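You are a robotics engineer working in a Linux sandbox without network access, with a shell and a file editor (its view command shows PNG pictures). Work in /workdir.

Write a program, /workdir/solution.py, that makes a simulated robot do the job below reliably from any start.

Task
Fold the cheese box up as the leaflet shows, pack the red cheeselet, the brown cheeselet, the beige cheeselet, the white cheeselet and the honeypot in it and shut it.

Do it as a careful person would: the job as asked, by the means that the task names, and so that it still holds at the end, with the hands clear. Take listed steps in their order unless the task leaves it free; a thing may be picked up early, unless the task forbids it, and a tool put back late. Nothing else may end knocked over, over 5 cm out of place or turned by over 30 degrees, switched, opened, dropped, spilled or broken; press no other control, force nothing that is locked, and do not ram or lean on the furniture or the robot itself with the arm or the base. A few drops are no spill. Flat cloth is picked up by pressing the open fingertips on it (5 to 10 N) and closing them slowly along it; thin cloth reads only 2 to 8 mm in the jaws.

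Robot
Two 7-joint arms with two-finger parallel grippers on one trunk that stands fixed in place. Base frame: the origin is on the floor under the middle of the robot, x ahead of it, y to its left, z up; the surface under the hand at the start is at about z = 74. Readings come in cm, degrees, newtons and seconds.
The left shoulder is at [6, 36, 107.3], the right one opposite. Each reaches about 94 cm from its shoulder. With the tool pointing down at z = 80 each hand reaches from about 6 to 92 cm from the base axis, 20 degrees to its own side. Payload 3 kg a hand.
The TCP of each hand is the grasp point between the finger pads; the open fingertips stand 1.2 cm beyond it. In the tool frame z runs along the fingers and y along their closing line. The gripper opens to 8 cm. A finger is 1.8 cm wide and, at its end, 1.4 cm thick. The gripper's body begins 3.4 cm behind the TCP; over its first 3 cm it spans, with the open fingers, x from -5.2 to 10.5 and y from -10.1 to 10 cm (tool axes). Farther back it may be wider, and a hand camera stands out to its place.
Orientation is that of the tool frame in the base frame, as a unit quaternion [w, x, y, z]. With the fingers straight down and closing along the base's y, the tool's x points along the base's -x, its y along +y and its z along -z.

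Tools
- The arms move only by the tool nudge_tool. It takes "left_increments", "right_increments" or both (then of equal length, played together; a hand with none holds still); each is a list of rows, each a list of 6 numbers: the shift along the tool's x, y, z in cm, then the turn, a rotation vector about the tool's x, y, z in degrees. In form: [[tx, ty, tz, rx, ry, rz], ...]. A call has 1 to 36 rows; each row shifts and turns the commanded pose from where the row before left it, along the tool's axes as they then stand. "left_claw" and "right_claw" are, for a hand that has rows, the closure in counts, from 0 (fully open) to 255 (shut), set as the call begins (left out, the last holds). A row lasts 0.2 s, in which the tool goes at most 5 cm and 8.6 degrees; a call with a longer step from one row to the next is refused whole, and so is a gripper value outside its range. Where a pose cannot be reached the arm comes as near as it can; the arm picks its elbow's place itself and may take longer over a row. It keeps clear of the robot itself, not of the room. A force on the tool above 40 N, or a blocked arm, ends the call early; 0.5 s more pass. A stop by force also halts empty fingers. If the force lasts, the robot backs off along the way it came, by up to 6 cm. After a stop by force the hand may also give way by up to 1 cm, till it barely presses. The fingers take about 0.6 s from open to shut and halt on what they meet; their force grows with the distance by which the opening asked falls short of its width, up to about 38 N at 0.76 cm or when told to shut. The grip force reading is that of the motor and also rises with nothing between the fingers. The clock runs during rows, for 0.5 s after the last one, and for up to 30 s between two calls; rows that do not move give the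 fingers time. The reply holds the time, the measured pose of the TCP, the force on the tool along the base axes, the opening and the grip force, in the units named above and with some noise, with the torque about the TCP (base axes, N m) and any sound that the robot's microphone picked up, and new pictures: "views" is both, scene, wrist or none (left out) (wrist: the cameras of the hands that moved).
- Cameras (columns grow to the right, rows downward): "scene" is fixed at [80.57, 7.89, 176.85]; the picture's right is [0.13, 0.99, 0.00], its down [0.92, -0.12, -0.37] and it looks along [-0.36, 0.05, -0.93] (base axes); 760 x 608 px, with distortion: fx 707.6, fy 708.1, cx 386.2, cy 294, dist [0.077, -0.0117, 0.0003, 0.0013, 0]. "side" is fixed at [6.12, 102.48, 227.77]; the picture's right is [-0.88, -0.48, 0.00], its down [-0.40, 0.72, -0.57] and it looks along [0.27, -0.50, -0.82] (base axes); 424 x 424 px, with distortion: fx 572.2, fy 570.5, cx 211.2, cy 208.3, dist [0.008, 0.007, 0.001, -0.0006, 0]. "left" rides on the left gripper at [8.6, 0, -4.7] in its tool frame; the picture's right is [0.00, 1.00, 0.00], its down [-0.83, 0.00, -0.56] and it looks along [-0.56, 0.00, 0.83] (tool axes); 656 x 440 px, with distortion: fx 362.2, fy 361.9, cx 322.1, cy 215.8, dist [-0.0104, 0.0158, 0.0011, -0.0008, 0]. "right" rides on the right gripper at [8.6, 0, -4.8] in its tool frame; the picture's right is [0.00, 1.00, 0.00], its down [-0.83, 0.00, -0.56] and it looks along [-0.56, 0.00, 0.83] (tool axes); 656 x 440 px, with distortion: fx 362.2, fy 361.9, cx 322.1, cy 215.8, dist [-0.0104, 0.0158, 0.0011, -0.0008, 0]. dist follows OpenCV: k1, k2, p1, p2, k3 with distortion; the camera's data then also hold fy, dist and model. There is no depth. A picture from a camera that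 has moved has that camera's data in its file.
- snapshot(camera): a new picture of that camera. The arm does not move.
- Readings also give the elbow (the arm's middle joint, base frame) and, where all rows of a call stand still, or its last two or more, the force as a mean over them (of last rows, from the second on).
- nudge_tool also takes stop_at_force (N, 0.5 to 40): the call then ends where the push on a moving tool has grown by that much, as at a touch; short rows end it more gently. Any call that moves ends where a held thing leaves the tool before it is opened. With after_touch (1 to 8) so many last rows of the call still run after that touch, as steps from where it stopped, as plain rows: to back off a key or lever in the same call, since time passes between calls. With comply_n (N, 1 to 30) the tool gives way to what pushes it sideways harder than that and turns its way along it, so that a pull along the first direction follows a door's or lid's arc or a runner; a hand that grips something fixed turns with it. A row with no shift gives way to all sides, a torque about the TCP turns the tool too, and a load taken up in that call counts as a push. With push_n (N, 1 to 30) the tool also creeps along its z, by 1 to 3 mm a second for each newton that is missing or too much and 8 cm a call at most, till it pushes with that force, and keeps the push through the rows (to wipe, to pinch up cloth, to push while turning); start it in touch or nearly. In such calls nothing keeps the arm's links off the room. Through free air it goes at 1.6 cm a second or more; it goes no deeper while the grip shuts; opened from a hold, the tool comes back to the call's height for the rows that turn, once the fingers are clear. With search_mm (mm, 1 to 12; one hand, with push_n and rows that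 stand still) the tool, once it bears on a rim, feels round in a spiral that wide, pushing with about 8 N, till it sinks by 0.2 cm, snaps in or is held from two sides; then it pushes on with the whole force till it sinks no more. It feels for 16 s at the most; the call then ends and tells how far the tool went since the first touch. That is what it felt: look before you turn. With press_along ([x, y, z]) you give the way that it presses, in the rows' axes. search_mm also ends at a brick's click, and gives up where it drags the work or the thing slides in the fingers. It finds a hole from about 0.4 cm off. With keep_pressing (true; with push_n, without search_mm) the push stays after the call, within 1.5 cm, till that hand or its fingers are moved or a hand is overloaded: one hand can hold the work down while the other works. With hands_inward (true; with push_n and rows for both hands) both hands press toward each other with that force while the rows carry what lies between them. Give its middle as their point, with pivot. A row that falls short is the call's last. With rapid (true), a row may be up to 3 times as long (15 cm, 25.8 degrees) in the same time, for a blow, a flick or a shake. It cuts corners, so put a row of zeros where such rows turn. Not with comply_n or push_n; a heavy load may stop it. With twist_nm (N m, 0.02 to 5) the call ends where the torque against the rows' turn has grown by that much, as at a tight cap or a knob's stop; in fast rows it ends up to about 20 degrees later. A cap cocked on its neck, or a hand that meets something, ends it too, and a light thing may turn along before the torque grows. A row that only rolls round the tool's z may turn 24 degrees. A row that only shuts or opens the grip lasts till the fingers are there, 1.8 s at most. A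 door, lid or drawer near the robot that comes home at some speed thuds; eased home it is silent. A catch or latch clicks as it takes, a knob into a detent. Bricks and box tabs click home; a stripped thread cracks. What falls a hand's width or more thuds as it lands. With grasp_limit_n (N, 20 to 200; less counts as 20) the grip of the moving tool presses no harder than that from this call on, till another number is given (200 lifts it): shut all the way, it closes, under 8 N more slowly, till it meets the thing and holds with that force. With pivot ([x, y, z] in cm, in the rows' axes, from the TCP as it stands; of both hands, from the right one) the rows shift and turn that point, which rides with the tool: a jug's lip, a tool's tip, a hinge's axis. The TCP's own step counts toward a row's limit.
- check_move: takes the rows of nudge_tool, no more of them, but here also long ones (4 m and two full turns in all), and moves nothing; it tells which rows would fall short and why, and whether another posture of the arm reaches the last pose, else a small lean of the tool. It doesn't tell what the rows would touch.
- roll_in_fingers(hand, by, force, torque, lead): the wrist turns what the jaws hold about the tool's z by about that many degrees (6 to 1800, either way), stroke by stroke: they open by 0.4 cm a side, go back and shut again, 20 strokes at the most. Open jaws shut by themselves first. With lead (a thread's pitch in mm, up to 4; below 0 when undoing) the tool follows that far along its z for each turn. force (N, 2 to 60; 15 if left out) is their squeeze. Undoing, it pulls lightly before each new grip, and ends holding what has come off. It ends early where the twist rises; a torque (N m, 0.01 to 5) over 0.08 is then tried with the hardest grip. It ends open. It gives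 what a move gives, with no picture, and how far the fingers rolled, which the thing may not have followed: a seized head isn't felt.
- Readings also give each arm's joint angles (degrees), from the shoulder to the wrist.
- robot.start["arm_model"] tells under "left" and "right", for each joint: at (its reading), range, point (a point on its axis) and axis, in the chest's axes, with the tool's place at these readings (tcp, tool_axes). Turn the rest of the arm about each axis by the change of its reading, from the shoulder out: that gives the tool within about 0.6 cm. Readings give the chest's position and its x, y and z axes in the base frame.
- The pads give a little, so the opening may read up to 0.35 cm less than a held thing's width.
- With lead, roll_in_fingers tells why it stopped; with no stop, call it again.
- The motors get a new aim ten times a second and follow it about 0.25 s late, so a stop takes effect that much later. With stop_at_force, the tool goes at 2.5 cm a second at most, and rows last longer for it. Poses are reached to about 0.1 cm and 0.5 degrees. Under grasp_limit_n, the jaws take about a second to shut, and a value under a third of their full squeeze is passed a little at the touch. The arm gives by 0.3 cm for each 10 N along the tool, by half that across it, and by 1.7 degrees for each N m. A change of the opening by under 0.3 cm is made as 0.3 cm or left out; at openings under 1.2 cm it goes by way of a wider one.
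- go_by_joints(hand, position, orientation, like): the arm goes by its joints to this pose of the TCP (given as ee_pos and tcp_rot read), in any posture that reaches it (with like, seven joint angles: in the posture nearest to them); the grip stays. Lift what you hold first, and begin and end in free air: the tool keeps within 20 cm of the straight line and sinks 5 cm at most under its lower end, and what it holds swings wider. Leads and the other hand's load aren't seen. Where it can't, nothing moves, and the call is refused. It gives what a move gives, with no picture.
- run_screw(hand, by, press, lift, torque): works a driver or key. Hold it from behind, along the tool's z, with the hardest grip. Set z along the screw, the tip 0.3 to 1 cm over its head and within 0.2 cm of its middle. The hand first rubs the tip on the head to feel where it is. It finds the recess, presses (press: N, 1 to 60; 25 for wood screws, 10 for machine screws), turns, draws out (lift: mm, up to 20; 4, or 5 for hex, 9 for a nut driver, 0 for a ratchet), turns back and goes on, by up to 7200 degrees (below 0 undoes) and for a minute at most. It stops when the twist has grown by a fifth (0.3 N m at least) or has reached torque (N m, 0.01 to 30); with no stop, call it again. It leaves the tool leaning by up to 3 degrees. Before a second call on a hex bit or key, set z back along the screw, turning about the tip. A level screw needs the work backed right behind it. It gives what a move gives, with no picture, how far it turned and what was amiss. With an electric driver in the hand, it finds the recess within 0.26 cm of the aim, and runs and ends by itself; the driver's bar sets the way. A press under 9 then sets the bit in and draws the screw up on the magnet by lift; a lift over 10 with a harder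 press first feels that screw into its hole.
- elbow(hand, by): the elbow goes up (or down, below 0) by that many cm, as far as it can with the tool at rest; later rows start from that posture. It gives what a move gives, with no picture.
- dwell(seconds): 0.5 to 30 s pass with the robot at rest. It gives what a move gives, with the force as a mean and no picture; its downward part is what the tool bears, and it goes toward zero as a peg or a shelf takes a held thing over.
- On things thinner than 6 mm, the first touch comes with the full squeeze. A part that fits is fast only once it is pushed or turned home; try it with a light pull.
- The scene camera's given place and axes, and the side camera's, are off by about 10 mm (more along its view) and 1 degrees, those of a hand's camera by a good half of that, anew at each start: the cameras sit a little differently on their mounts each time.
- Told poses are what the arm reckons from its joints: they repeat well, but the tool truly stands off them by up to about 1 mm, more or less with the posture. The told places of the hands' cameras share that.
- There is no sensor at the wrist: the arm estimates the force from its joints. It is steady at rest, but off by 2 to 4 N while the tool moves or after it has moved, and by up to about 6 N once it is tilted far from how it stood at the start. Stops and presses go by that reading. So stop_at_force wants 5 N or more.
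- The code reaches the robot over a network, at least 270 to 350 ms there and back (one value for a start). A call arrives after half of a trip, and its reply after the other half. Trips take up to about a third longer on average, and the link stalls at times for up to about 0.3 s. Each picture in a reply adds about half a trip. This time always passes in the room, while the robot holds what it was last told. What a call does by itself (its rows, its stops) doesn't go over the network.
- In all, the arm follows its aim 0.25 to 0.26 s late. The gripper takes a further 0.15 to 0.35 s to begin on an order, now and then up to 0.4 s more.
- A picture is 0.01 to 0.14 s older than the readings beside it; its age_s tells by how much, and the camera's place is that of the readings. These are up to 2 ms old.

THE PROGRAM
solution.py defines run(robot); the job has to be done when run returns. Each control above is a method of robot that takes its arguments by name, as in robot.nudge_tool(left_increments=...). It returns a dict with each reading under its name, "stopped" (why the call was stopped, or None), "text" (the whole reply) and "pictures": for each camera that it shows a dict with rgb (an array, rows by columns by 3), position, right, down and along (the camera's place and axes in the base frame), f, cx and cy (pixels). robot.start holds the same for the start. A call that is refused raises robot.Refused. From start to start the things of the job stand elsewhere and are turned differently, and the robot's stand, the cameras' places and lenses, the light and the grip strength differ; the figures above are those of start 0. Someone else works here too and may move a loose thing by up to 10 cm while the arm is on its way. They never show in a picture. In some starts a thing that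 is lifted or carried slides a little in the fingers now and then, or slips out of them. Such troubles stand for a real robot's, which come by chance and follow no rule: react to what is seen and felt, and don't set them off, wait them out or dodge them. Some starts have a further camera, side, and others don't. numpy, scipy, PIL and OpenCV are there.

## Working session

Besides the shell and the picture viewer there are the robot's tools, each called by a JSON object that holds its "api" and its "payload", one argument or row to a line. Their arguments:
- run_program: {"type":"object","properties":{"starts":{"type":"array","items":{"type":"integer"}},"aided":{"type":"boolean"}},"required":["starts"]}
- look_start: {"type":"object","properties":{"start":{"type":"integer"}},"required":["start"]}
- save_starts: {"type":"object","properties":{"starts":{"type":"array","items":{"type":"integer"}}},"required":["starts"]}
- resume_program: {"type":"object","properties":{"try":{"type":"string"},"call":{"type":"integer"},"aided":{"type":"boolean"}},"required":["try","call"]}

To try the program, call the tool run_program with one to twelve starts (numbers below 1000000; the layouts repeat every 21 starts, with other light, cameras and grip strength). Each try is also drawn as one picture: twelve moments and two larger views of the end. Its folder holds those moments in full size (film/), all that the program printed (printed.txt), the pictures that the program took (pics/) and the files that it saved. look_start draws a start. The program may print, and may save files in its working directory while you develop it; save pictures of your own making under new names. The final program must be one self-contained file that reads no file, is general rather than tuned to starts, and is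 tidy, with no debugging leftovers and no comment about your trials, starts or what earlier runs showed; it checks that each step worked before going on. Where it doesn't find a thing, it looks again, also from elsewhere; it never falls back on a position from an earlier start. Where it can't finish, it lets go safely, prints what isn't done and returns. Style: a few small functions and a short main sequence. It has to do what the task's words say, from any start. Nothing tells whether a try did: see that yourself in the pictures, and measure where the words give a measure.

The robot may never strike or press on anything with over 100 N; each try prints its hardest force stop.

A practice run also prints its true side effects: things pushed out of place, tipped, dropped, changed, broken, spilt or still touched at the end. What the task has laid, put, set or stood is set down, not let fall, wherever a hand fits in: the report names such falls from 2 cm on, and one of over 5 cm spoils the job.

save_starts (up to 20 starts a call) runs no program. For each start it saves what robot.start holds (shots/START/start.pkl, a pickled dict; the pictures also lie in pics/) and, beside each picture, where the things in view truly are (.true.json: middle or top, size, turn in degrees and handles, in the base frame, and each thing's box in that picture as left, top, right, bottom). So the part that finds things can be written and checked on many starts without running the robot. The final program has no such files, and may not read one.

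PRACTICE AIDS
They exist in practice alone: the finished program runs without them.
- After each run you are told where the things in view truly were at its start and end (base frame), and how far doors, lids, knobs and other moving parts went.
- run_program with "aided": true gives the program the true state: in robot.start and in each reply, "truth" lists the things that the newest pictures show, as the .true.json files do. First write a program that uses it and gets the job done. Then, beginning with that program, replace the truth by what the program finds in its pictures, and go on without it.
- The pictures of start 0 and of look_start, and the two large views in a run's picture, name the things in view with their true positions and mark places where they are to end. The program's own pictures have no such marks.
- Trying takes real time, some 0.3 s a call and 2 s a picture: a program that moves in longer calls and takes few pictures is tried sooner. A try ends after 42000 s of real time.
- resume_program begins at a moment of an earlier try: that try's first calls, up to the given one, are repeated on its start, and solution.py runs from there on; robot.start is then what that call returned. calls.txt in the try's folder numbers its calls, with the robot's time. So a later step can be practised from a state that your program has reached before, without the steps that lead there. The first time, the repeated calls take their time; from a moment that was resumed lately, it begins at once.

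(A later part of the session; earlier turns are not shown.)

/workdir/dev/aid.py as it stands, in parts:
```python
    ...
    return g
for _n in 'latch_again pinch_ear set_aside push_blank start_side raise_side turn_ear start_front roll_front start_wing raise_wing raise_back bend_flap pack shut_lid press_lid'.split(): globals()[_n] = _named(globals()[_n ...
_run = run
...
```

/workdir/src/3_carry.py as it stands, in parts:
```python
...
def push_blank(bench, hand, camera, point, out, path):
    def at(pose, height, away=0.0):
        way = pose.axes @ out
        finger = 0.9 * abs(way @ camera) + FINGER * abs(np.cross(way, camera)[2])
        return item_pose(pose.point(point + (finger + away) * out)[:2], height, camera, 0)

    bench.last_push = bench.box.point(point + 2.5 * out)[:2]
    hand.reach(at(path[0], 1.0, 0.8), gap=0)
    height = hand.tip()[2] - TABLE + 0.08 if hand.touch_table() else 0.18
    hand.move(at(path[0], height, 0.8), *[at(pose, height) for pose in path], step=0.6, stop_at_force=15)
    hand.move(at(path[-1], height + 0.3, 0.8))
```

{"api": "run_program", "payload": {
  "starts": [6,7,9,10,11,13,14,22,18,19],
  "aided": true
}}

```text
start 6: the program ran to its end; ended at 568 s after 262 calls; force stops 0; side effects: none; picture: runs/082_start6/film.png
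truly, at the start (base frame, cm): cheese box middle [56.6, 7.7, 74.1], turned 117.0 degrees; red cheeselet middle [56.6, 54.3, 75.2], turned 50.0 degrees; cheese box inside top [56.4, 7.7, 74.3], turned 117.0 degrees; brown cheeselet middle [40.6, 32.1, 75.2], turned 7.0 degrees; beige cheeselet middle [69.7, 47.7, 75.2], turned 87.0 degrees; white cheeselet middle [47.8, -32.2, 75.2], turned -98.0 degrees; honeypot middle [60.6, -25.5, 75.5], turned -79.0 degrees; cheese box left side middle [61.7, -2.1, 74.1], turned to 0.0 degrees (shut 90.0, open 0.0); cheese box left back ear middle [51.4, -7.4, 74.1], turned to 0.0 degrees (shut 90.0, open 0.0); cheese box left front ear middle [72.1, 3.3, 74.1], turned to -0.0 degrees (shut 90.0, open 0.0); cheese box right front ear middle [61.9, 23.0, 74.1], turned to -0.0 degrees (shut 90.0, open 0.0); cheese box right side middle [51.5, 17.6, 74.1], turned to 0.0 degrees (shut 90.0, open 0.0); cheese box left lid wing middle [40.7, -11.8, 74.1], turned to 0.0 degrees (shut 90.0, open 0.0); cheese box back wall middle [46.2, 2.4, 74.1], turned to -0.0 degrees (shut 90.0, open 0.0); cheese box front wall middle [66.9, 13.1, 74.1], turned to -0.0 degrees (shut 90.0, open 0.0); green cash chest middle [92.0, -36.0, 78.3], turned -85.0 degrees
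truly, at the end (base frame, cm): cheese box middle [52.1, 4.2, 74.2], turned -180.0 degrees; red cheeselet middle [56.6, 54.3, 75.2], turned 50.0 degrees; cheese box inside top [52.1, 4.0, 74.3], turned -180.0 degrees; brown cheeselet middle [44.1, 37.0, 75.2], turned 7.0 degrees; beige cheeselet middle [69.7, 47.7, 75.2], turned 87.0 degrees; white cheeselet middle [48.1, -41.1, 75.2], turned -98.0 degrees; honeypot middle [59.3, -38.1, 75.5], turned 62.0 degrees; cheese box lid flap middle [52.2, -29.2, 74.2], turned to 0.0 degrees (shut 90.0, open 0.0); cheese box inner wall middle [52.1, 21.4, 74.2], turned to -0.0 degrees (shut 90.0, open 0.0); cheese box wall top middle [52.1, 18.6, 74.2], turned to -0.0 degrees (shut 90.0, open 0.0); cheese box lid middle [52.2, -18.5, 74.2], turned to 0.0 degrees (shut 90.0, open 0.0); cheese box front wall middle [52.1, 15.8, 74.2], turned to 0.0 degrees (shut 90.0, open 0.0); cheese box right lid wing middle [42.1, -18.9, 74.2], turned to -0.0 degrees (shut 90.0, open 0.0); cheese box left lid wing middle [62.3, -18.8, 74.2], turned to 0.0 degrees (shut 90.0, open 0.0); cheese box right front ear middle [41.0, 15.9, 74.2], turned to 0.0 degrees (shut 90.0, open 0.0); cheese box left front ear middle [63.2, 16.0, 74.2], turned to 0.0 degrees (shut 90.0, open 0.0)
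truly, parts that move: cheese box left side turns from 90 (shut) to 0 (open) degrees: 0 at the start, 0 to 0 on the way, -0 at the end; cheese box left back ear turns from 90 (shut) to 0 (open) degrees: 0 at the start, 0 to 0 on the way, 0 at the end; cheese box left front ear turns from 90 (shut) to 0 (open) degrees: -0 at the start, -0 to -0 on the way, 0 at the end; cheese box right front ear turns from 90 (shut) to 0 (open) degrees: -0 at the start, -0 to -0 on the way, 0 at the end; cheese box right side turns from 90 (shut) to 0 (open) degrees: 0 at the start, 0 to 0 on the way, 0 at the end; cheese box left lid wing turns from 90 (shut) to 0 (open) degrees: 0 at the start, 0 to 0 on the way, 0 at the end; cheese box back wall turns from 90 (shut) to 0 (open) degrees: -0 at the start, -0 to -0 on the way, -0 at the end; cheese box front wall turns from 90 (shut) to 0 (open) degrees: -0 at the start, -0 to -0 on the way, 0 at the end
the honeypot had to be stood up first
the honeypot had to be stood up first
The box is folded, packed and shut.

start 7: the program ran to its end; ended at 571 s after 269 calls; force stops 0; side effects: none; picture: runs/082_start7/film.png
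truly, at the start (base frame, cm): cheese box middle [61.2, 8.2, 74.1], turned -165.0 degrees; red cheeselet middle [42.5, -0.3, 75.2], turned -17.0 degrees; cheese box inside top [61.2, 8.1, 74.3], turned -165.0 degrees; brown cheeselet middle [90.2, 23.4, 75.2], turned -26.0 degrees; beige cheeselet middle [51.7, 33.3, 75.2], turned -36.0 degrees; white cheeselet middle [70.3, -33.7, 75.2], turned 69.0 degrees; honeypot middle [60.3, -35.2, 75.5], turned -33.0 degrees; cheese box inner wall middle [56.8, 24.8, 74.1], turned to 0.0 degrees (shut 90.0, open 0.0); cheese box wall top middle [57.5, 22.2, 74.1], turned to -0.0 degrees (shut 90.0, open 0.0); cheese box right front ear middle [47.5, 16.8, 74.1], turned to -0.0 degrees (shut 90.0, open 0.0); cheese box front wall middle [58.2, 19.5, 74.1], turned to -0.0 degrees (shut 90.0, open 0.0); cheese box lid flap middle [69.7, -24.0, 74.1], turned to 0.0 degrees (shut 90.0, open 0.0); cheese box right lid wing middle [57.3, -16.6, 74.1], turned to 0.0 degrees (shut 90.0, open 0.0); cheese box lid middle [67.0, -13.7, 74.1], turned to 0.0 degrees (shut 90.0, open 0.0); cheese box left front ear middle [68.9, 22.4, 74.1], turned to -0.0 degrees (shut 90.0, open 0.0); cheese box right side middle [50.4, 5.4, 74.1], turned to 0.0 degrees (shut 90.0, open 0.0)
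truly, at the end (base frame, cm): cheese box middle [52.1, 4.0, 74.2], turned -180.0 degrees; red cheeselet middle [44.0, -41.0, 75.2], turned -17.0 degrees; cheese box inside top [52.1, 3.8, 74.3], turned -180.0 degrees; brown cheeselet middle [90.2, 23.4, 75.2], turned -26.0 degrees; beige cheeselet middle [51.1, 37.1, 75.2], turned -36.0 degrees; white cheeselet middle [69.9, -40.9, 75.2], turned 10.0 degrees; honeypot middle [56.6, -38.3, 75.5], turned 53.0 degrees; cheese box lid flap middle [52.2, -29.4, 74.2], turned to -0.0 degrees (shut 90.0, open 0.0); cheese box inner wall middle [52.0, 21.1, 74.2], turned to -0.0 degrees (shut 90.0, open 0.0); cheese box lid middle [52.1, -18.8, 74.2], turned to 0.0 degrees (shut 90.0, open 0.0); cheese box wall top middle [52.0, 18.4, 74.2], turned to -0.0 degrees (shut 90.0, open 0.0); cheese box right lid wing middle [42.0, -19.1, 74.2], turned to 0.0 degrees (shut 90.0, open 0.0); cheese box left lid wing middle [62.2, -19.1, 74.2], turned to 0.0 degrees (shut 90.0, open 0.0); cheese box front wall middle [52.0, 15.6, 74.2], turned to 0.0 degrees (shut 90.0, open 0.0); cheese box left front ear middle [63.1, 15.7, 74.2], turned to 0.0 degrees (shut 90.0, open 0.0); cheese box right front ear middle [40.9, 15.7, 74.2], turned to 0.0 degrees (shut 90.0, open 0.0)
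truly, parts that move: cheese box inner wall turns from 90 (shut) to 0 (open) degrees: 0 at the start, 0 to 0 on the way, -0 at the end; cheese box wall top turns from 90 (shut) to 0 (open) degrees: -0 at the start, -0 to -0 on the way, -0 at the end; cheese box right front ear turns from 90 (shut) to 0 (open) degrees: -0 at the start, -0 to -0 on the way, 0 at the end; cheese box front wall turns from 90 (shut) to 0 (open) degrees: -0 at the start, -0 to -0 on the way, 0 at the end; cheese box lid flap turns from 90 (shut) to 0 (open) degrees: 0 at the start, 0 to 0 on the way, -0 at the end; cheese box right lid wing turns from 90 (shut) to 0 (open) degrees: 0 at the start, 0 to 0 on the way, 0 at the end; cheese box lid turns from 90 (shut) to 0 (open) degrees: 0 at the start, 0 to 0 on the way, 0 at the end; cheese box left front ear turns from 90 (shut) to 0 (open) degrees: -0 at the start, -0 to -0 on the way, 0 at the end
the honeypot had to be stood up first
the honeypot had to be stood up first
The box is folded, packed and shut.

start 9: the program ran to its end; ended at 710 s after 321 calls; force stops 0; side effects: none; picture: runs/082_start9/film.png
truly, at the start (base frame, cm): cheese box middle [69.8, 7.5, 74.1], turned 177.0 degrees; red cheeselet middle [64.4, 46.1, 75.2], turned 86.0 degrees; cheese box inside top [69.8, 7.3, 74.3], turned 177.0 degrees; brown cheeselet middle [42.3, 34.5, 75.2], turned 144.0 degrees; beige cheeselet middle [39.8, 22.3, 75.2], turned 50.0 degrees; white cheeselet middle [43.8, -35.2, 75.2], turned -174.0 degrees; honeypot middle [59.9, -29.4, 75.5], turned 56.0 degrees; cheese box right front ear middle [59.4, 19.9, 74.1], turned to -0.0 degrees (shut 90.0, open 0.0); cheese box right lid wing middle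 [58.4, -14.9, 74.1], turned to 0.0 degrees (shut 90.0, open 0.0); cheese box lid middle [68.5, -15.2, 74.1], turned to 0.0 degrees (shut 90.0, open 0.0); cheese box lid flap middle [67.9, -25.8, 74.1], turned to 0.0 degrees (shut 90.0, open 0.0); cheese box inner wall middle [70.7, 24.6, 74.1], turned to 0.0 degrees (shut 90.0, open 0.0); cheese box wall top middle [70.6, 21.9, 74.1], turned to -0.0 degrees (shut 90.0, open 0.0); cheese box right back ear middle [58.1, -3.4, 74.1], turned to 0.0 degrees (shut 90.0, open 0.0); cheese box left lid wing middle [78.6, -16.1, 74.1], turned to 0.0 degrees (shut 90.0, open 0.0); cheese box back wall middle [69.1, -4.1, 74.1], turned to -0.0 degrees (shut 90.0, open 0.0)
truly, at the end (base frame, cm): cheese box middle [52.2, 4.1, 74.2], turned 180.0 degrees; red cheeselet middle [64.4, 46.1, 75.2], turned 86.0 degrees; cheese box inside top [52.2, 4.0, 74.3], turned 180.0 degrees; brown cheeselet middle [43.9, 42.0, 75.2], turned 144.0 degrees; beige cheeselet middle [52.1, 37.0, 75.2], turned 55.0 degrees; white cheeselet middle [43.0, -44.8, 75.2], turned -174.0 degrees; honeypot middle [59.1, -39.4, 75.5], turned -143.0 degrees; cheese box lid flap middle [51.9, -29.2, 74.2], turned to -0.0 degrees (shut 90.0, open 0.0); cheese box inner wall middle [52.3, 21.3, 74.2], turned to -0.0 degrees (shut 90.0, open 0.0); cheese box wall top middle [52.3, 18.6, 74.2], turned to 0.0 degrees (shut 90.0, open 0.0); cheese box lid middle [52.0, -18.6, 74.2], turned to 0.0 degrees (shut 90.0, open 0.0); cheese box front wall middle [52.2, 15.8, 74.2], turned to 0.0 degrees (shut 90.0, open 0.0); cheese box left lid wing middle [62.1, -19.0, 74.2], turned to 0.0 degrees (shut 90.0, open 0.0); cheese box right lid wing middle [41.9,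 -18.8, 74.2], turned to 0.0 degrees (shut 90.0, open 0.0); cheese box right front ear middle [41.1, 16.0, 74.2], turned to 0.0 degrees (shut 90.0, open 0.0); cheese box left front ear middle [63.3, 15.8, 74.2], turned to 0.0 degrees (shut 90.0, open 0.0)
truly, parts that move: cheese box right front ear turns from 90 (shut) to 0 (open) degrees: -0 at the start, -0 to -0 on the way, 0 at the end; cheese box right lid wing turns from 90 (shut) to 0 (open) degrees: 0 at the start, 0 to 0 on the way, 0 at the end; cheese box lid turns from 90 (shut) to 0 (open) degrees: 0 at the start, 0 to 0 on the way, 0 at the end; cheese box lid flap turns from 90 (shut) to 0 (open) degrees: 0 at the start, 0 to 0 on the way, -0 at the end; cheese box inner wall turns from 90 (shut) to 0 (open) degrees: 0 at the start, 0 to 0 on the way, -0 at the end; cheese box wall top turns from 90 (shut) to 0 (open) degrees: -0 at the start, -0 to -0 on the way, 0 at the end; cheese box right back ear turns from 90 (shut) to 0 (open) degrees: 0 at the start, 0 to 0 on the way, 0 at the end; cheese box left lid wing turns from 90 (shut) to 0 (open) degrees: 0 at the start, 0 to 0 on the way, 0 at the end
To push the blank to its place: the fingers did not get down beside the beige cheeselet.
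the honeypot had to be stood up first
the honeypot had to be stood up first
The box is folded, packed and shut.

start 10: the program ran to its end; ended at 537 s after 255 calls; force stops 0; side effects: none; picture: runs/082_start10/film.png
truly, at the start (base frame, cm): cheese box middle [57.8, 5.3, 74.1], turned 133.0 degrees; red cheeselet middle [69.1, 46.4, 75.2], turned 49.0 degrees; cheese box inside top [57.7, 5.1, 74.3], turned 133.0 degrees; brown cheeselet middle [56.3, 41.8, 75.2], turned -52.0 degrees; beige cheeselet middle [70.2, 31.1, 75.2], turned -110.0 degrees; white cheeselet middle [69.7, -37.6, 75.2], turned -136.0 degrees; honeypot middle [62.2, -24.9, 75.5], turned -13.0 degrees; cheese box right front ear middle [58.7, 21.4, 74.1], turned to -0.0 degrees (shut 90.0, open 0.0); cheese box right side middle [50.2, 13.3, 74.1], turned to 0.0 degrees (shut 90.0, open 0.0); cheese box lid middle [41.3, -10.4, 74.1], turned to 0.0 degrees (shut 90.0, open 0.0); cheese box right lid wing middle [34.1, -3.3, 74.1], turned to 0.0 degrees (shut 90.0, open 0.0); cheese box back wall middle [49.4, -2.7, 74.1], turned to -0.0 degrees (shut 90.0, open 0.0); cheese box right back ear middle [41.8, 5.4, 74.1], turned to 0.0 degrees (shut 90.0, open 0.0); cheese box lid flap middle [33.6, -17.7, 74.1], turned to 0.0 degrees (shut 90.0, open 0.0); cheese box left lid wing middle [48.0, -17.9, 74.1], turned to 0.0 degrees (shut 90.0, open 0.0); cheese box wall top middle [68.3, 15.2, 74.1], turned to -0.0 degrees (shut 90.0, open 0.0)
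truly, at the end (base frame, cm): cheese box middle [52.0, 3.8, 74.2], turned -179.0 degrees; red cheeselet middle [69.1, 46.4, 75.2], turned 49.0 degrees; cheese box inside top [52.0, 3.6, 74.3], turned -179.0 degrees; brown cheeselet middle [56.3, 41.8, 75.2], turned -52.0 degrees; beige cheeselet middle [71.9, 37.2, 75.2], turned -110.0 degrees; white cheeselet middle [70.1, -40.9, 75.2], turned 133.0 degrees; honeypot middle [74.6, -24.6, 75.5], turned 92.0 degrees; cheese box lid flap middle [52.8, -29.6, 74.2], turned to 0.0 degrees (shut 90.0, open 0.0); cheese box inner wall middle [51.6, 21.0, 74.2], turned to -0.0 degrees (shut 90.0, open 0.0); cheese box lid middle [52.5, -18.9, 74.2], turned to -0.0 degrees (shut 90.0, open 0.0); cheese box wall top middle [51.7, 18.2, 74.2], turned to -0.0 degrees (shut 90.0, open 0.0); cheese box right lid wing middle [42.4, -19.5, 74.2], turned to -0.0 degrees (shut 90.0, open 0.0); cheese box front wall middle [51.8, 15.4, 74.2], turned to 0.0 degrees (shut 90.0, open 0.0); cheese box left lid wing middle [62.6, -19.0, 74.2], turned to 0.0 degrees (shut 90.0, open 0.0); cheese box left front ear middle [62.9, 15.8, 74.2], turned to 0.0 degrees (shut 90.0, open 0.0); cheese box right front ear middle [40.7, 15.3, 74.2], turned to 0.0 degrees (shut 90.0, open 0.0)
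truly, parts that move: cheese box right front ear turns from 90 (shut) to 0 (open) degrees: -0 at the start, -0 to -0 on the way, 0 at the end; cheese box right side turns from 90 (shut) to 0 (open) degrees: 0 at the start, 0 to 0 on the way, 0 at the end; cheese box lid turns from 90 (shut) to 0 (open) degrees: 0 at the start, 0 to 0 on the way, -0 at the end; cheese box right lid wing turns from 90 (shut) to 0 (open) degrees: 0 at the start, 0 to 0 on the way, -0 at the end; cheese box back wall turns from 90 (shut) to 0 (open) degrees: -0 at the start, -0 to -0 on the way, 0 at the end; cheese box right back ear turns from 90 (shut) to 0 (open) degrees: 0 at the start, 0 to 0 on the way, 0 at the end; cheese box lid flap turns from 90 (shut) to 0 (open) degrees: 0 at the start, 0 to 0 on the way, 0 at the end; cheese box left lid wing turns from 90 (shut) to 0 (open) degrees: 0 at the start, 0 to 0 on the way, 0 at the end
the honeypot had to be stood up first
the right hand fell short (stopped in row 5 (right hand): the held thing left the tool; the commanded pose is now the measured one)
the honeypot had to be stood up first
The box is folded, packed and shut.

start 11: the program ran to its end; ended at 438 s after 198 calls; force stops 0; side effects: none; picture: runs/082_start11/film.png
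truly, at the start (base frame, cm): cheese box middle [63.8, 6.3, 74.1], turned -172.0 degrees; red cheeselet middle [61.2, 37.7, 75.2], turned 165.0 degrees; cheese box inside top [63.9, 6.1, 74.3], turned -172.0 degrees; brown cheeselet middle [69.5, 32.7, 75.2], turned -142.0 degrees; beige cheeselet middle [89.1, 20.6, 75.2], turned -157.0 degrees; white cheeselet middle [51.5, -30.6, 75.2], turned 169.0 degrees; honeypot middle [70.0, -44.5, 75.5], turned 172.0 degrees; cheese box inner wall middle [61.5, 23.3, 74.1], turned to 0.0 degrees (shut 90.0, open 0.0); cheese box wall top middle [61.9, 20.6, 74.1], turned to -0.0 degrees (shut 90.0, open 0.0); cheese box front wall middle [62.3, 17.8, 74.1], turned to -0.0 degrees (shut 90.0, open 0.0); cheese box right front ear middle [51.3, 16.4, 74.1], turned to -0.0 degrees (shut 90.0, open 0.0); cheese box right lid wing middle [56.9, -17.9, 74.1], turned to 0.0 degrees (shut 90.0, open 0.0); cheese box left front ear middle [73.3, 19.4, 74.1], turned to -0.0 degrees (shut 90.0, open 0.0); cheese box right side middle [52.8, 4.8, 74.1], turned to 0.0 degrees (shut 90.0, open 0.0); cheese box right back ear middle [54.4, -6.7, 74.1], turned to 0.0 degrees (shut 90.0, open 0.0); cheese box lid middle [66.9, -16.2, 74.1], turned to 0.0 degrees (shut 90.0, open 0.0)
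truly, at the end (base frame, cm): cheese box middle [51.3, 2.9, 74.2], turned -179.0 degrees; red cheeselet middle [61.2, 37.7, 75.2], turned 165.0 degrees; cheese box inside top [51.3, 2.7, 74.3], turned -179.0 degrees; brown cheeselet middle [71.2, 37.0, 75.2], turned -141.0 degrees; beige cheeselet middle [89.1, 20.6, 75.2], turned -157.0 degrees; white cheeselet middle [51.0, -40.9, 75.2], turned 169.0 degrees; honeypot middle [70.2, -40.0, 75.5], turned 18.0 degrees; cheese box lid flap middle [51.9, -30.5, 74.2], turned to 0.0 degrees (shut 90.0, open 0.0); cheese box lid middle [51.7, -19.8, 74.2], turned to 0.0 degrees (shut 90.0, open 0.0); cheese box inner wall middle [50.9, 20.0, 74.2], turned to -0.0 degrees (shut 90.0, open 0.0); cheese box left lid wing middle [61.8, -20.0, 74.2], turned to -0.0 degrees (shut 90.0, open 0.0); cheese box wall top middle [51.0, 17.3, 74.2], turned to 0.0 degrees (shut 90.0, open 0.0); cheese box right lid wing middle [41.6, -20.4, 74.2], turned to 0.0 degrees (shut 90.0, open 0.0); cheese box front wall middle [51.0, 14.5, 74.2], turned to 0.0 degrees (shut 90.0, open 0.0); cheese box left front ear middle [62.1, 14.8, 74.2], turned to 0.0 degrees (shut 90.0, open 0.0); cheese box right front ear middle [39.9, 14.4, 74.2], turned to 0.0 degrees (shut 90.0, open 0.0)
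truly, parts that move: cheese box inner wall turns from 90 (shut) to 0 (open) degrees: 0 at the start, 0 to 0 on the way, -0 at the end; cheese box wall top turns from 90 (shut) to 0 (open) degrees: -0 at the start, -0 to -0 on the way, 0 at the end; cheese box front wall turns from 90 (shut) to 0 (open) degrees: -0 at the start, -0 to -0 on the way, 0 at the end; cheese box right front ear turns from 90 (shut) to 0 (open) degrees: -0 at the start, -0 to -0 on the way, 0 at the end; cheese box right lid wing turns from 90 (shut) to 0 (open) degrees: 0 at the start, 0 to 0 on the way, 0 at the end; cheese box left front ear turns from 90 (shut) to 0 (open) degrees: -0 at the start, -0 to -0 on the way, 0 at the end; cheese box right side turns from 90 (shut) to 0 (open) degrees: 0 at the start, 0 to 0 on the way, -0 at the end; cheese box right back ear turns from 90 (shut) to 0 (open) degrees: 0 at the start, 0 to 0 on the way, 0 at the end
the honeypot had to be stood up first
the honeypot had to be stood up first
The box is folded, packed and shut.

start 13: the program ran to its end; ended at 583 s after 264 calls; force stops 0; side effects: none; picture: runs/082_start13/film.png
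truly, at the start (base frame, cm): cheese box middle [48.6, -4.4, 74.1], turned -64.0 degrees; red cheeselet middle [69.5, 42.9, 75.2], turned 68.0 degrees; cheese box inside top [48.7, -4.3, 74.3], turned -64.0 degrees; brown cheeselet middle [46.4, 24.9, 75.2], turned -76.0 degrees; beige cheeselet middle [70.0, 27.8, 75.2], turned 50.0 degrees; white cheeselet middle [69.4, -42.9, 75.2], turned 75.0 degrees; honeypot middle [54.0, -28.6, 75.5], turned -167.0 degrees; cheese box right side middle [53.4, -14.4, 74.1], turned to 0.0 degrees (shut 90.0, open 0.0); cheese box right front ear middle [42.8, -19.5, 74.1], turned to -0.0 degrees (shut 90.0, open 0.0); cheese box front wall middle [38.1, -9.5, 74.1], turned to -0.0 degrees (shut 90.0, open 0.0); cheese box right back ear middle [63.8, -9.4, 74.1], turned to 0.0 degrees (shut 90.0, open 0.0); cheese box wall top middle [35.6, -10.7, 74.1], turned to -0.0 degrees (shut 90.0, open 0.0); cheese box inner wall middle [33.1, -11.9, 74.1], turned to 0.0 degrees (shut 90.0, open 0.0); cheese box back wall middle [59.1, 0.6, 74.1], turned to -0.0 degrees (shut 90.0, open 0.0); cheese box left back ear middle [54.2, 10.6, 74.1], turned to 0.0 degrees (shut 90.0, open 0.0); cheese box left lid wing middle [65.0, 14.7, 74.1], turned to 0.0 degrees (shut 90.0, open 0.0)
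truly, at the end (base frame, cm): cheese box middle [52.4, -4.3, 74.2], turned 1.0 degrees; red cheeselet middle [69.5, 42.9, 75.2], turned 68.0 degrees; cheese box inside top [52.4, -4.2, 74.3], turned 1.0 degrees; brown cheeselet middle [44.0, 42.0, 75.2], turned -77.0 degrees; beige cheeselet middle [76.1, 33.1, 75.2], turned 49.0 degrees; white cheeselet middle [69.4, -42.9, 75.2], turned 75.0 degrees; honeypot middle [56.3, -34.8, 75.5], turned 123.0 degrees; cheese box lid flap middle [51.7, 29.0, 74.2], turned to -0.0 degrees (shut 90.0, open 0.0); cheese box inner wall middle [52.7, -21.5, 74.2], turned to -0.0 degrees (shut 90.0, open 0.0); cheese box wall top middle [52.6, -18.7, 74.2], turned to -0.0 degrees (shut 90.0, open 0.0); cheese box lid middle [51.9, 18.4, 74.2], turned to 0.0 degrees (shut 90.0, open 0.0); cheese box front wall middle [52.6, -16.0, 74.2], turned to 0.0 degrees (shut 90.0, open 0.0); cheese box right lid wing middle [62.0, 18.9, 74.2], turned to -0.0 degrees (shut 90.0, open 0.0); cheese box left lid wing middle [41.8, 18.5, 74.2], turned to 0.0 degrees (shut 90.0, open 0.0); cheese box left front ear middle [41.5, -16.3, 74.2], turned to 0.0 degrees (shut 90.0, open 0.0); cheese box right front ear middle [63.7, -15.9, 74.2], turned to 0.0 degrees (shut 90.0, open 0.0)
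truly, parts that move: cheese box right side turns from 90 (shut) to 0 (open) degrees: 0 at the start, 0 to 0 on the way, -0 at the end; cheese box right front ear turns from 90 (shut) to 0 (open) degrees: -0 at the start, -0 to -0 on the way, 0 at the end; cheese box front wall turns from 90 (shut) to 0 (open) degrees: -0 at the start, -0 to -0 on the way, 0 at the end; cheese box right back ear turns from 90 (shut) to 0 (open) degrees: 0 at the start, 0 to 0 on the way, -0 at the end; cheese box wall top turns from 90 (shut) to 0 (open) degrees: -0 at the start, -0 to -0 on the way, -0 at the end; cheese box inner wall turns from 90 (shut) to 0 (open) degrees: 0 at the start, 0 to 0 on the way, -0 at the end; cheese box back wall turns from 90 (shut) to 0 (open) degrees: -0 at the start, -0 to -0 on the way, -0 at the end; cheese box left back ear turns from 90 (shut) to 0 (open) degrees: 0 at the start, 0 to 0 on the way, 0 at the end
the honeypot had to be stood up first
the honeypot had to be stood up first
The box is folded, packed and shut.

start 14: the program ran to its end; ended at 586 s after 269 calls; force stops 0; side effects: none; picture: runs/082_start14/film.png
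truly, at the start (base frame, cm): cheese box middle [63.0, 19.9, 74.1], turned 120.0 degrees; red cheeselet middle [56.0, 40.1, 75.2], turned -174.0 degrees; cheese box inside top [62.8, 19.8, 74.3], turned 120.0 degrees; brown cheeselet middle [82.0, 38.2, 75.2], turned -120.0 degrees; beige cheeselet middle [47.7, 52.5, 75.2], turned 36.0 degrees; white cheeselet middle [83.4, -38.0, 75.2], turned 75.0 degrees; honeypot middle [67.5, -23.1, 75.5], turned 81.0 degrees; cheese box left lid wing middle [48.0, -0.3, 74.1], turned to 0.0 degrees (shut 90.0, open 0.0); cheese box right side middle [57.4, 29.6, 74.1], turned to 0.0 degrees (shut 90.0, open 0.0); cheese box right front ear middle [67.6, 35.4, 74.1], turned to -0.0 degrees (shut 90.0, open 0.0); cheese box left back ear middle [58.4, 4.5, 74.1], turned to 0.0 degrees (shut 90.0, open 0.0); cheese box right back ear middle [47.4, 23.8, 74.1], turned to 0.0 degrees (shut 90.0, open 0.0); cheese box lid middle [43.2, 8.6, 74.1], turned to 0.0 degrees (shut 90.0, open 0.0); cheese box lid flap middle [34.0, 3.4, 74.1], turned to 0.0 degrees (shut 90.0, open 0.0); cheese box back wall middle [52.9, 14.1, 74.1], turned to -0.0 degrees (shut 90.0, open 0.0); cheese box front wall middle [73.0, 25.7, 74.1], turned to -0.0 degrees (shut 90.0, open 0.0)
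truly, at the end (base frame, cm): cheese box middle [53.2, 4.1, 74.2], turned -180.0 degrees; red cheeselet middle [56.0, 40.1, 75.2], turned -174.0 degrees; cheese box inside top [53.2, 4.0, 74.3], turned -180.0 degrees; brown cheeselet middle [79.1, 45.9, 75.2], turned -120.0 degrees; beige cheeselet middle [47.7, 52.5, 75.2], turned 36.0 degrees; white cheeselet middle [83.4, -38.0, 75.2], turned 75.0 degrees; honeypot middle [70.2, -39.1, 75.5], turned 154.0 degrees; cheese box lid flap middle [53.3, -29.2, 74.2], turned to 0.0 degrees (shut 90.0, open 0.0); cheese box inner wall middle [53.1, 21.3, 74.2], turned to -0.0 degrees (shut 90.0, open 0.0); cheese box lid middle [53.2, -18.6, 74.2], turned to -0.0 degrees (shut 90.0, open 0.0); cheese box wall top middle [53.1, 18.5, 74.2], turned to -0.0 degrees (shut 90.0, open 0.0); cheese box right lid wing middle [43.1, -19.0, 74.2], turned to -0.0 degrees (shut 90.0, open 0.0); cheese box left lid wing middle [63.4, -18.9, 74.2], turned to 0.0 degrees (shut 90.0, open 0.0); cheese box front wall middle [53.1, 15.8, 74.2], turned to 0.0 degrees (shut 90.0, open 0.0); cheese box left front ear middle [64.2, 15.9, 74.2], turned to 0.0 degrees (shut 90.0, open 0.0); cheese box right front ear middle [42.0, 15.8, 74.2], turned to 0.0 degrees (shut 90.0, open 0.0)
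truly, parts that move: cheese box left lid wing turns from 90 (shut) to 0 (open) degrees: 0 at the start, 0 to 0 on the way, 0 at the end; cheese box right side turns from 90 (shut) to 0 (open) degrees: 0 at the start, 0 to 0 on the way, 0 at the end; cheese box right front ear turns from 90 (shut) to 0 (open) degrees: -0 at the start, -0 to -0 on the way, 0 at the end; cheese box left back ear turns from 90 (shut) to 0 (open) degrees: 0 at the start, 0 to 0 on the way, 0 at the end; cheese box right back ear turns from 90 (shut) to 0 (open) degrees: 0 at the start, 0 to 0 on the way, 0 at the end; cheese box lid turns from 90 (shut) to 0 (open) degrees: 0 at the start, 0 to 0 on the way, -0 at the end; cheese box lid flap turns from 90 (shut) to 0 (open) degrees: 0 at the start, 0 to 0 on the way, 0 at the end; cheese box back wall turns from 90 (shut) to 0 (open) degrees: -0 at the start, -0 to -0 on the way, 0 at the end
To push the blank to its place: the left hand fell short (stopped in row 31 (left hand): the force on the tool changed by as much as was asked; the commanded pose now lies on the row's line, as far along as the tool got).
the honeypot had to be stood up first
the honeypot is no longer where it was
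the right hand fell short (stopped in row 4 (right hand): the held thing left the tool; the commanded pose is now the measured one)
the honeypot had to be stood up first
The box is folded, packed and shut.

start 22: the program ran to its end; ended at 581 s after 268 calls; force stops 0; side effects: honeypot was let fall 4 cm into its place; picture: runs/082_start22/film.png
truly, at the start (base frame, cm): cheese box middle [73.4, 0.7, 74.1], turned 169.0 degrees; red cheeselet middle [57.3, 19.3, 75.2], turned -98.0 degrees; cheese box inside top [73.4, 0.5, 74.3], turned 169.0 degrees; brown cheeselet middle [94.0, 27.3, 75.2], turned 25.0 degrees; beige cheeselet middle [68.1, 36.6, 75.2], turned -119.0 degrees; white cheeselet middle [47.9, -11.2, 75.2], turned -56.0 degrees; honeypot middle [49.9, -37.5, 75.5], turned 26.0 degrees; cheese box right lid wing middle [59.1, -20.0, 74.1], turned to 0.0 degrees (shut 90.0, open 0.0); cheese box right back ear middle [60.3, -8.5, 74.1], turned to 0.0 degrees (shut 90.0, open 0.0); cheese box lid middle [69.0, -21.6, 74.1], turned to 0.0 degrees (shut 90.0, open 0.0); cheese box right front ear middle [64.8, 14.4, 74.1], turned to -0.0 degrees (shut 90.0, open 0.0); cheese box lid flap middle [67.0, -32.0, 74.1], turned to 0.0 degrees (shut 90.0, open 0.0); cheese box back wall middle [71.2, -10.7, 74.1], turned to -0.0 degrees (shut 90.0, open 0.0); cheese box inner wall middle [76.8, 17.5, 74.1], turned to 0.0 degrees (shut 90.0, open 0.0); cheese box wall top middle [76.2, 14.8, 74.1], turned to -0.0 degrees (shut 90.0, open 0.0); cheese box right side middle [62.5, 2.8, 74.1], turned to 0.0 degrees (shut 90.0, open 0.0)
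truly, at the end (base frame, cm): cheese box middle [52.9, 3.9, 74.2], turned -179.0 degrees; red cheeselet middle [57.0, 37.1, 75.2], turned -98.0 degrees; cheese box inside top [52.9, 3.8, 74.3], turned -179.0 degrees; brown cheeselet middle [94.0, 27.3, 75.2], turned 25.0 degrees; beige cheeselet middle [68.1, 36.6, 75.2], turned -119.0 degrees; white cheeselet middle [59.0, -41.8, 75.2], turned -56.0 degrees; honeypot middle [55.7, -52.6, 75.5], turned 178.0 degrees; cheese box lid flap middle [53.7, -29.4, 74.2], turned to -0.0 degrees (shut 90.0, open 0.0); cheese box inner wall middle [52.5, 21.1, 74.2], turned to -0.0 degrees (shut 90.0, open 0.0); cheese box lid middle [53.5, -18.8, 74.2], turned to 0.0 degrees (shut 90.0, open 0.0); cheese box wall top middle [52.6, 18.4, 74.2], turned to -0.0 degrees (shut 90.0, open 0.0); cheese box left lid wing middle [63.6, -18.9, 74.2], turned to 0.0 degrees (shut 90.0, open 0.0); cheese box right lid wing middle [43.4, -19.3, 74.2], turned to -0.0 degrees (shut 90.0, open 0.0); cheese box front wall middle [52.7, 15.6, 74.2], turned to 0.0 degrees (shut 90.0, open 0.0); cheese box left front ear middle [63.8, 15.9, 74.2], turned to 0.0 degrees (shut 90.0, open 0.0); cheese box right front ear middle [41.6, 15.4, 74.2], turned to 0.0 degrees (shut 90.0, open 0.0)
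truly, parts that move: cheese box right lid wing turns from 90 (shut) to 0 (open) degrees: 0 at the start, 0 to 0 on the way, -0 at the end; cheese box right back ear turns from 90 (shut) to 0 (open) degrees: 0 at the start, 0 to 0 on the way, 0 at the end; cheese box lid turns from 90 (shut) to 0 (open) degrees: 0 at the start, 0 to 0 on the way, 0 at the end; cheese box right front ear turns from 90 (shut) to 0 (open) degrees: -0 at the start, -0 to -0 on the way, 0 at the end; cheese box lid flap turns from 90 (shut) to 0 (open) degrees: 0 at the start, 0 to 0 on the way, -0 at the end; cheese box back wall turns from 90 (shut) to 0 (open) degrees: -0 at the start, -0 to -0 on the way, -0 at the end; cheese box inner wall turns from 90 (shut) to 0 (open) degrees: 0 at the start, 0 to 0 on the way, -0 at the end; cheese box wall top turns from 90 (shut) to 0 (open) degrees: -0 at the start, -0 to -0 on the way, -0 at the end
To push the blank to its place: the fingers missed the honeypot.
To push the blank to its place: the honeypot is no longer where it was.
the honeypot had to be stood up first
laying the right hand fell short (stopped in row 8 (right hand): the held thing left the tool; the commanded pose is now the measured one)
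The box is folded, packed and shut.

start 18: the program ran to its end; ended at 403 s after 188 calls; force stops 0; side effects: none; picture: runs/082_start18/film.png
truly, at the start (base frame, cm): cheese box middle [50.7, 10.7, 74.1], turned 126.0 degrees; red cheeselet middle [82.5, 25.5, 75.2], turned 151.0 degrees; cheese box inside top [50.6, 10.6, 74.3], turned 126.0 degrees; brown cheeselet middle [62.9, 37.0, 75.2], turned 38.0 degrees; beige cheeselet middle [71.3, 28.0, 75.2], turned 90.0 degrees; white cheeselet middle [58.2, -26.5, 75.2], turned 92.0 degrees; honeypot middle [69.4, -23.4, 75.5], turned -74.0 degrees; cheese box right front ear middle [53.7, 26.6, 74.1], turned to -0.0 degrees (shut 90.0, open 0.0); cheese box inner wall middle [64.6, 20.8, 74.1], turned to 0.0 degrees (shut 90.0, open 0.0); cheese box left back ear middle [47.9, -5.1, 74.1], turned to 0.0 degrees (shut 90.0, open 0.0); cheese box wall top middle [62.4, 19.2, 74.1], turned to -0.0 degrees (shut 90.0, open 0.0); cheese box front wall middle [60.1, 17.5, 74.1], turned to -0.0 degrees (shut 90.0, open 0.0); cheese box right side middle [44.2, 19.7, 74.1], turned to 0.0 degrees (shut 90.0, open 0.0); cheese box left side middle [57.2, 1.7, 74.1], turned to -0.0 degrees (shut 90.0, open 0.0); cheese box left lid wing middle [38.0, -11.1, 74.1], turned to 0.0 degrees (shut 90.0, open 0.0); box leaflet middle [91.4, -8.1, 87.3], turned -90.0 degrees
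truly, at the end (base frame, cm): cheese box middle [51.0, 3.7, 74.2], turned 179.0 degrees; red cheeselet middle [82.5, 25.5, 75.2], turned 151.0 degrees; cheese box inside top [51.0, 3.5, 74.3], turned 179.0 degrees; brown cheeselet middle [62.9, 37.0, 75.2], turned 38.0 degrees; beige cheeselet middle [76.3, 33.2, 75.2], turned 90.0 degrees; white cheeselet middle [58.0, -40.6, 75.2], turned 96.0 degrees; honeypot middle [68.8, -39.7, 75.5], turned 1.0 degrees; cheese box lid flap middle [50.6, -29.7, 74.2], turned to 0.0 degrees (shut 90.0, open 0.0); cheese box inner wall middle [51.2, 20.9, 74.2], turned to -0.0 degrees (shut 90.0, open 0.0); cheese box lid middle [50.8, -19.0, 74.2], turned to 0.0 degrees (shut 90.0, open 0.0); cheese box wall top middle [51.2, 18.1, 74.2], turned to -0.0 degrees (shut 90.0, open 0.0); cheese box left lid wing middle [60.9, -19.5, 74.1], turned to 0.0 degrees (shut 90.0, open 0.0); cheese box right lid wing middle [40.6, -19.2, 74.1], turned to -0.0 degrees (shut 90.0, open 0.0); cheese box front wall middle [51.1, 15.3, 74.2], turned to 0.0 degrees (shut 90.0, open 0.0); cheese box left front ear middle [62.2, 15.3, 74.2], turned to 0.0 degrees (shut 90.0, open 0.0); cheese box right front ear middle [40.0, 15.6, 74.2], turned to 0.0 degrees (shut 90.0, open 0.0)
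truly, parts that move: cheese box right front ear turns from 90 (shut) to 0 (open) degrees: -0 at the start, -0 to -0 on the way, 0 at the end; cheese box inner wall turns from 90 (shut) to 0 (open) degrees: 0 at the start, 0 to 0 on the way, -0 at the end; cheese box left back ear turns from 90 (shut) to 0 (open) degrees: 0 at the start, 0 to 0 on the way, 0 at the end; cheese box wall top turns from 90 (shut) to 0 (open) degrees: -0 at the start, -0 to -0 on the way, -0 at the end; cheese box front wall turns from 90 (shut) to 0 (open) degrees: -0 at the start, -0 to -0 on the way, 0 at the end; cheese box right side turns from 90 (shut) to 0 (open) degrees: 0 at the start, 0 to 0 on the way, 0 at the end; cheese box left side turns from 90 (shut) to 0 (open) degrees: -0 at the start, -0 to -0 on the way, 0 at the end; cheese box left lid wing turns from 90 (shut) to 0 (open) degrees: 0 at the start, 0 to 0 on the way, 0 at the end
laying the right hand fell short (stopped in row 3 (right hand): the held thing left the tool; the commanded pose is now the measured one)
the honeypot had to be stood up first
The box is folded, packed and shut.

start 19: the program ran to its end; ended at 607 s after 265 calls; force stops 0; side effects: none; picture: runs/082_start19/film.png
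truly, at the start (base frame, cm): cheese box middle [63.4, 24.0, 74.1], turned 53.0 degrees; red cheeselet middle [92.7, 29.7, 75.2], turned -45.0 degrees; cheese box inside top [63.2, 24.1, 74.3], turned 53.0 degrees; brown cheeselet middle [89.3, 48.8, 75.2], turned -175.0 degrees; beige cheeselet middle [76.5, 51.3, 75.2], turned 170.0 degrees; white cheeselet middle [81.8, -19.7, 75.2], turned -153.0 degrees; honeypot middle [55.3, -3.1, 75.5], turned -61.0 degrees; cheese box lid middle [45.3, 37.8, 74.1], turned to -0.0 degrees (shut 90.0, open 0.0); cheese box back wall middle [54.1, 31.0, 74.1], turned to -0.0 degrees (shut 90.0, open 0.0); cheese box right lid wing middle [51.2, 46.0, 74.1], turned to 0.0 degrees (shut 90.0, open 0.0); cheese box left lid wing middle [38.9, 29.9, 74.1], turned to 0.0 degrees (shut 90.0, open 0.0); cheese box right back ear middle [60.9, 39.8, 74.1], turned to 0.0 degrees (shut 90.0, open 0.0); cheese box lid flap middle [36.8, 44.2, 74.1], turned to 0.0 degrees (shut 90.0, open 0.0); cheese box left back ear middle [47.4, 22.2, 74.1], turned to 0.0 degrees (shut 90.0, open 0.0); cheese box left side middle [56.6, 15.1, 74.1], turned to 0.0 degrees (shut 90.0, open 0.0); cheese box left front ear middle [65.9, 8.0, 74.1], turned to -0.0 degrees (shut 90.0, open 0.0)
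truly, at the end (base frame, cm): cheese box middle [55.3, -5.2, 74.2], turned 0.0 degrees; red cheeselet middle [92.7, 29.7, 75.2], turned -45.0 degrees; cheese box inside top [55.3, -5.0, 74.3], turned 0.0 degrees; brown cheeselet middle [89.3, 48.8, 75.2], turned -175.0 degrees; beige cheeselet middle [76.5, 51.3, 75.2], turned 170.0 degrees; white cheeselet middle [81.8, -19.7, 75.2], turned -153.0 degrees; honeypot middle [56.9, -34.4, 75.5], turned 65.0 degrees; cheese box lid flap middle [55.4, 28.2, 74.1], turned to -0.0 degrees (shut 90.0, open 0.0); cheese box inner wall middle [55.2, -22.3, 74.2], turned to -0.0 degrees (shut 90.0, open 0.0); cheese box wall top middle [55.2, -19.6, 74.2], turned to -0.0 degrees (shut 90.0, open 0.0); cheese box lid middle [55.3, 17.5, 74.1], turned to 0.0 degrees (shut 90.0, open 0.0); cheese box front wall middle [55.2, -16.8, 74.2], turned to 0.0 degrees (shut 90.0, open 0.0); cheese box left lid wing middle [45.2, 17.9, 74.2], turned to 0.0 degrees (shut 90.0, open 0.0); cheese box right lid wing middle [65.5, 17.8, 74.2], turned to 0.0 degrees (shut 90.0, open 0.0); cheese box left front ear middle [44.1, -16.9, 74.2], turned to 0.0 degrees (shut 90.0, open 0.0); cheese box right front ear middle [66.3, -17.0, 74.2], turned to 0.0 degrees (shut 90.0, open 0.0)
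truly, parts that move: cheese box lid turns from 90 (shut) to 0 (open) degrees: -0 at the start, -0 to -0 on the way, 0 at the end; cheese box back wall turns from 90 (shut) to 0 (open) degrees: -0 at the start, -0 to -0 on the way, -0 at the end; cheese box right lid wing turns from 90 (shut) to 0 (open) degrees: 0 at the start, 0 to 0 on the way, 0 at the end; cheese box left lid wing turns from 90 (shut) to 0 (open) degrees: 0 at the start, 0 to 0 on the way, 0 at the end; cheese box right back ear turns from 90 (shut) to 0 (open) degrees: 0 at the start, 0 to 0 on the way, 0 at the end; cheese box lid flap turns from 90 (shut) to 0 (open) degrees: 0 at the start, 0 to 0 on the way, -0 at the end; cheese box left back ear turns from 90 (shut) to 0 (open) degrees: 0 at the start, 0 to 0 on the way, 0 at the end; cheese box left side turns from 90 (shut) to 0 (open) degrees: 0 at the start, 0 to 0 on the way, -0 at the end
To push the blank to its place: the left hand fell short (stopped in row 3 (left hand): the force on the tool changed by as much as was asked; the commanded pose now lies on the row's line, as far along as the tool got).
the honeypot had to be stood up first
the honeypot had to be stood up first
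The box is folded, packed and shut.
```

```bash
cd /workdir; for d in runs/082*; do echo "== $d $(grep -c '> push_blank' $d/log.txt) pushes $(grep 'table edge' $d/log.txt | cut -c5-)"; grep -E "POT|CRASH" $d/log.txt | sed 's/RES POT //; s/yaw//' | tr '\n' ';' | cut -c1-330; echo; done; grep -h "stopped in row 31\|stopped in row 3 " -B1 runs/082_start14/log.txt runs/082_start19/log.txt | cut -c1-200 | head
```

```text
== runs/082_start10 3 pushes table edge 24 far 82 goal 52.0
laid -169 [74.7, -25.8, 76.1]  -70.0 tilt 89;after [74.2, -23.6, 75.5]  111.0 tilt 0;laid 28 [76.3, -25.6, 76.1]  116.0 tilt 89;after [76.7, -26.5, 76.1]  121.0 tilt 89;after [74.5, -24.7, 75.5]  92.0 tilt 0;

== runs/082_start11 2 pushes table edge 29 far 89 goal 52.0
laid 68 [70.9, -43.1, 76.1]  157.0 tilt 89;after [69.5, -41.5, 75.5]  62.0 tilt 0;laid -27 [70.5, -42.1, 76.1]  63.0 tilt 89;after [70.1, -40.0, 75.5]  18.0 tilt 0;

== runs/082_start13 4 pushes table edge 29 far 87 goal 52.0
laid 69 [58.7, -35.9, 76.1]  161.0 tilt 89;after [56.4, -34.7, 75.5]  85.0 tilt 0;laid -76 [57.7, -37.3, 76.1]  21.0 tilt 89;after [56.5, -34.8, 75.5]  123.0 tilt 0;

== runs/082_start14 4 pushes table edge 33 far 81 goal 53.0
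laid -168 [72.8, -40.8, 76.1]  102.0 tilt 89;after [71.5, -38.6, 75.5]  -141.0 tilt 0;after [71.5, -38.6, 75.5]  -141.0 tilt 0;laid -11 [71.8, -41.9, 76.1]  -95.0 tilt 89;after [71.5, -41.8, 76.1]  -91.0 tilt 89;after [70.2, -39.1, 75.5]  154.0 tilt 0;

== runs/082_start18 3 pushes table edge 29 far 82 goal 52.0
laid 138 [69.0, -40.7, 75.5]  -16.0 tilt 0;laid -113 [69.6, -41.4, 76.1]  -24.0 tilt 89;after [68.5, -39.7, 75.5]  1.0 tilt 0;

== runs/082_start19 6 pushes table edge 38 far 98 goal 55.0
laid 70 [58.4, -35.7, 76.1]  -20.0 tilt 89;after [56.6, -34.4, 75.5]  150.0 tilt 0;laid 15 [58.4, -37.1, 76.1]  107.0 tilt 89;after [56.9, -34.4, 75.5]  65.0 tilt 0;

== runs/082_start22 7 pushes table edge 34 far 96 goal 54.0
laid 132 [53.7, -53.4, 76.1]  42.0 tilt 89;after [54.4, -51.0, 75.5]  177.0 tilt 0;laid -42 [55.7, -52.6, 75.5]  178.0 tilt 0;

== runs/082_start6 5 pushes table edge 24 far 82 goal 52.0
laid 128 [60.3, -40.2, 76.1]  -140.0 tilt 89;after [58.8, -38.5, 75.5]  106.0 tilt 0;laid -62 [59.6, -41.3, 76.1]  29.0 tilt 89;after [59.3, -38.1, 75.5]  62.0 tilt 0;

== runs/082_start7 4 pushes table edge 24 far 80 goal 52.0
laid 111 [59.7, -39.8, 76.1]  19.0 tilt 89;after [57.5, -38.5, 75.5]  101.0 tilt 0;laid 16 [58.6, -41.4, 76.1]  107.0 tilt 89;after [56.6, -38.2, 75.5]  53.0 tilt 0;

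== runs/082_start9 6 pushes table edge 24 far 84 goal 52.0
laid 84 [60.2, -43.7, 76.1]  -4.0 tilt 89;after [58.8, -41.5, 75.5]  -90.0 tilt 0;laid -19 [59.3, -42.5, 76.1]  -109.0 tilt 89;after [58.9, -39.4, 75.5]  -143.0 tilt 0;

#52 t117 L 16 tip [-14.39  20.93  -0.02] err [ 0.07 -0.07  0.49] r0.5 F [0.2 0.1 0.8] g0.00/25 q [-40  32  45 153 -83  22  -7] oF [-1.8 -2.9  0.8] STOP stopped in row 9 (left hand): the force on the t
#53 t124 L 53 tip [-2.66 23.44  0.02] err [-10.38   0.78  -0.04] r0.5 F [ 0.5 -1.1 -0.4] g0.00/26 q [-25  41  49 140 -73  32  -4] oF [-0.5 -1.9 -1. ] STOP stopped in row 31 (left hand): the force on t
RES PRINT To push the blank to its place: the left hand fell short (stopped in row 31 (left hand): the force on the tool changed by as much as was asked; the commanded pose now lies on the row's line,
--
#59 t157 L 16 tip [ 4.47 37.7  -0.02] err [-0.02 -0.    0.53] r0.4 F [-0.8  0.2  0. ] g0.00/21 q [-104   48   59  150  -89   39  -57] oF [-2.6 -0.8  1.1] STOP stopped in row 11 (left hand): the force 
#61 t167 L 41 tip [ 9.36 19.96  0.01] err [-0.19  2.09 -0.05] r0.4 F [ 0.2  0.3 -0.3] g0.00/22 q [-74  59  61 132 -82  49 -44] oF [-1.6 -0.4  0.5] STOP stopped in row 3 (left hand): the force on the t
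RES PRINT To push the blank to its place: the left hand fell short (stopped in row 3 (left hand): the force on the tool changed by as much as was asked; the commanded pose now lies on the row's line, 
```

```bash
cd /workdir && sed -i 's/hand.tip()\[2\] - TABLE + 0.08 if/hand.tip()[2] - TABLE + 0.11 if/' src/3_carry.py && sed -i "s/for _n in 'latch_again /for _n in 'stand_up latch_again /" dev/aid.py && sed -i '/^stand_up = _named/d' dev/x_lay.py && dev/build aid && echo built
```

```text
built
```

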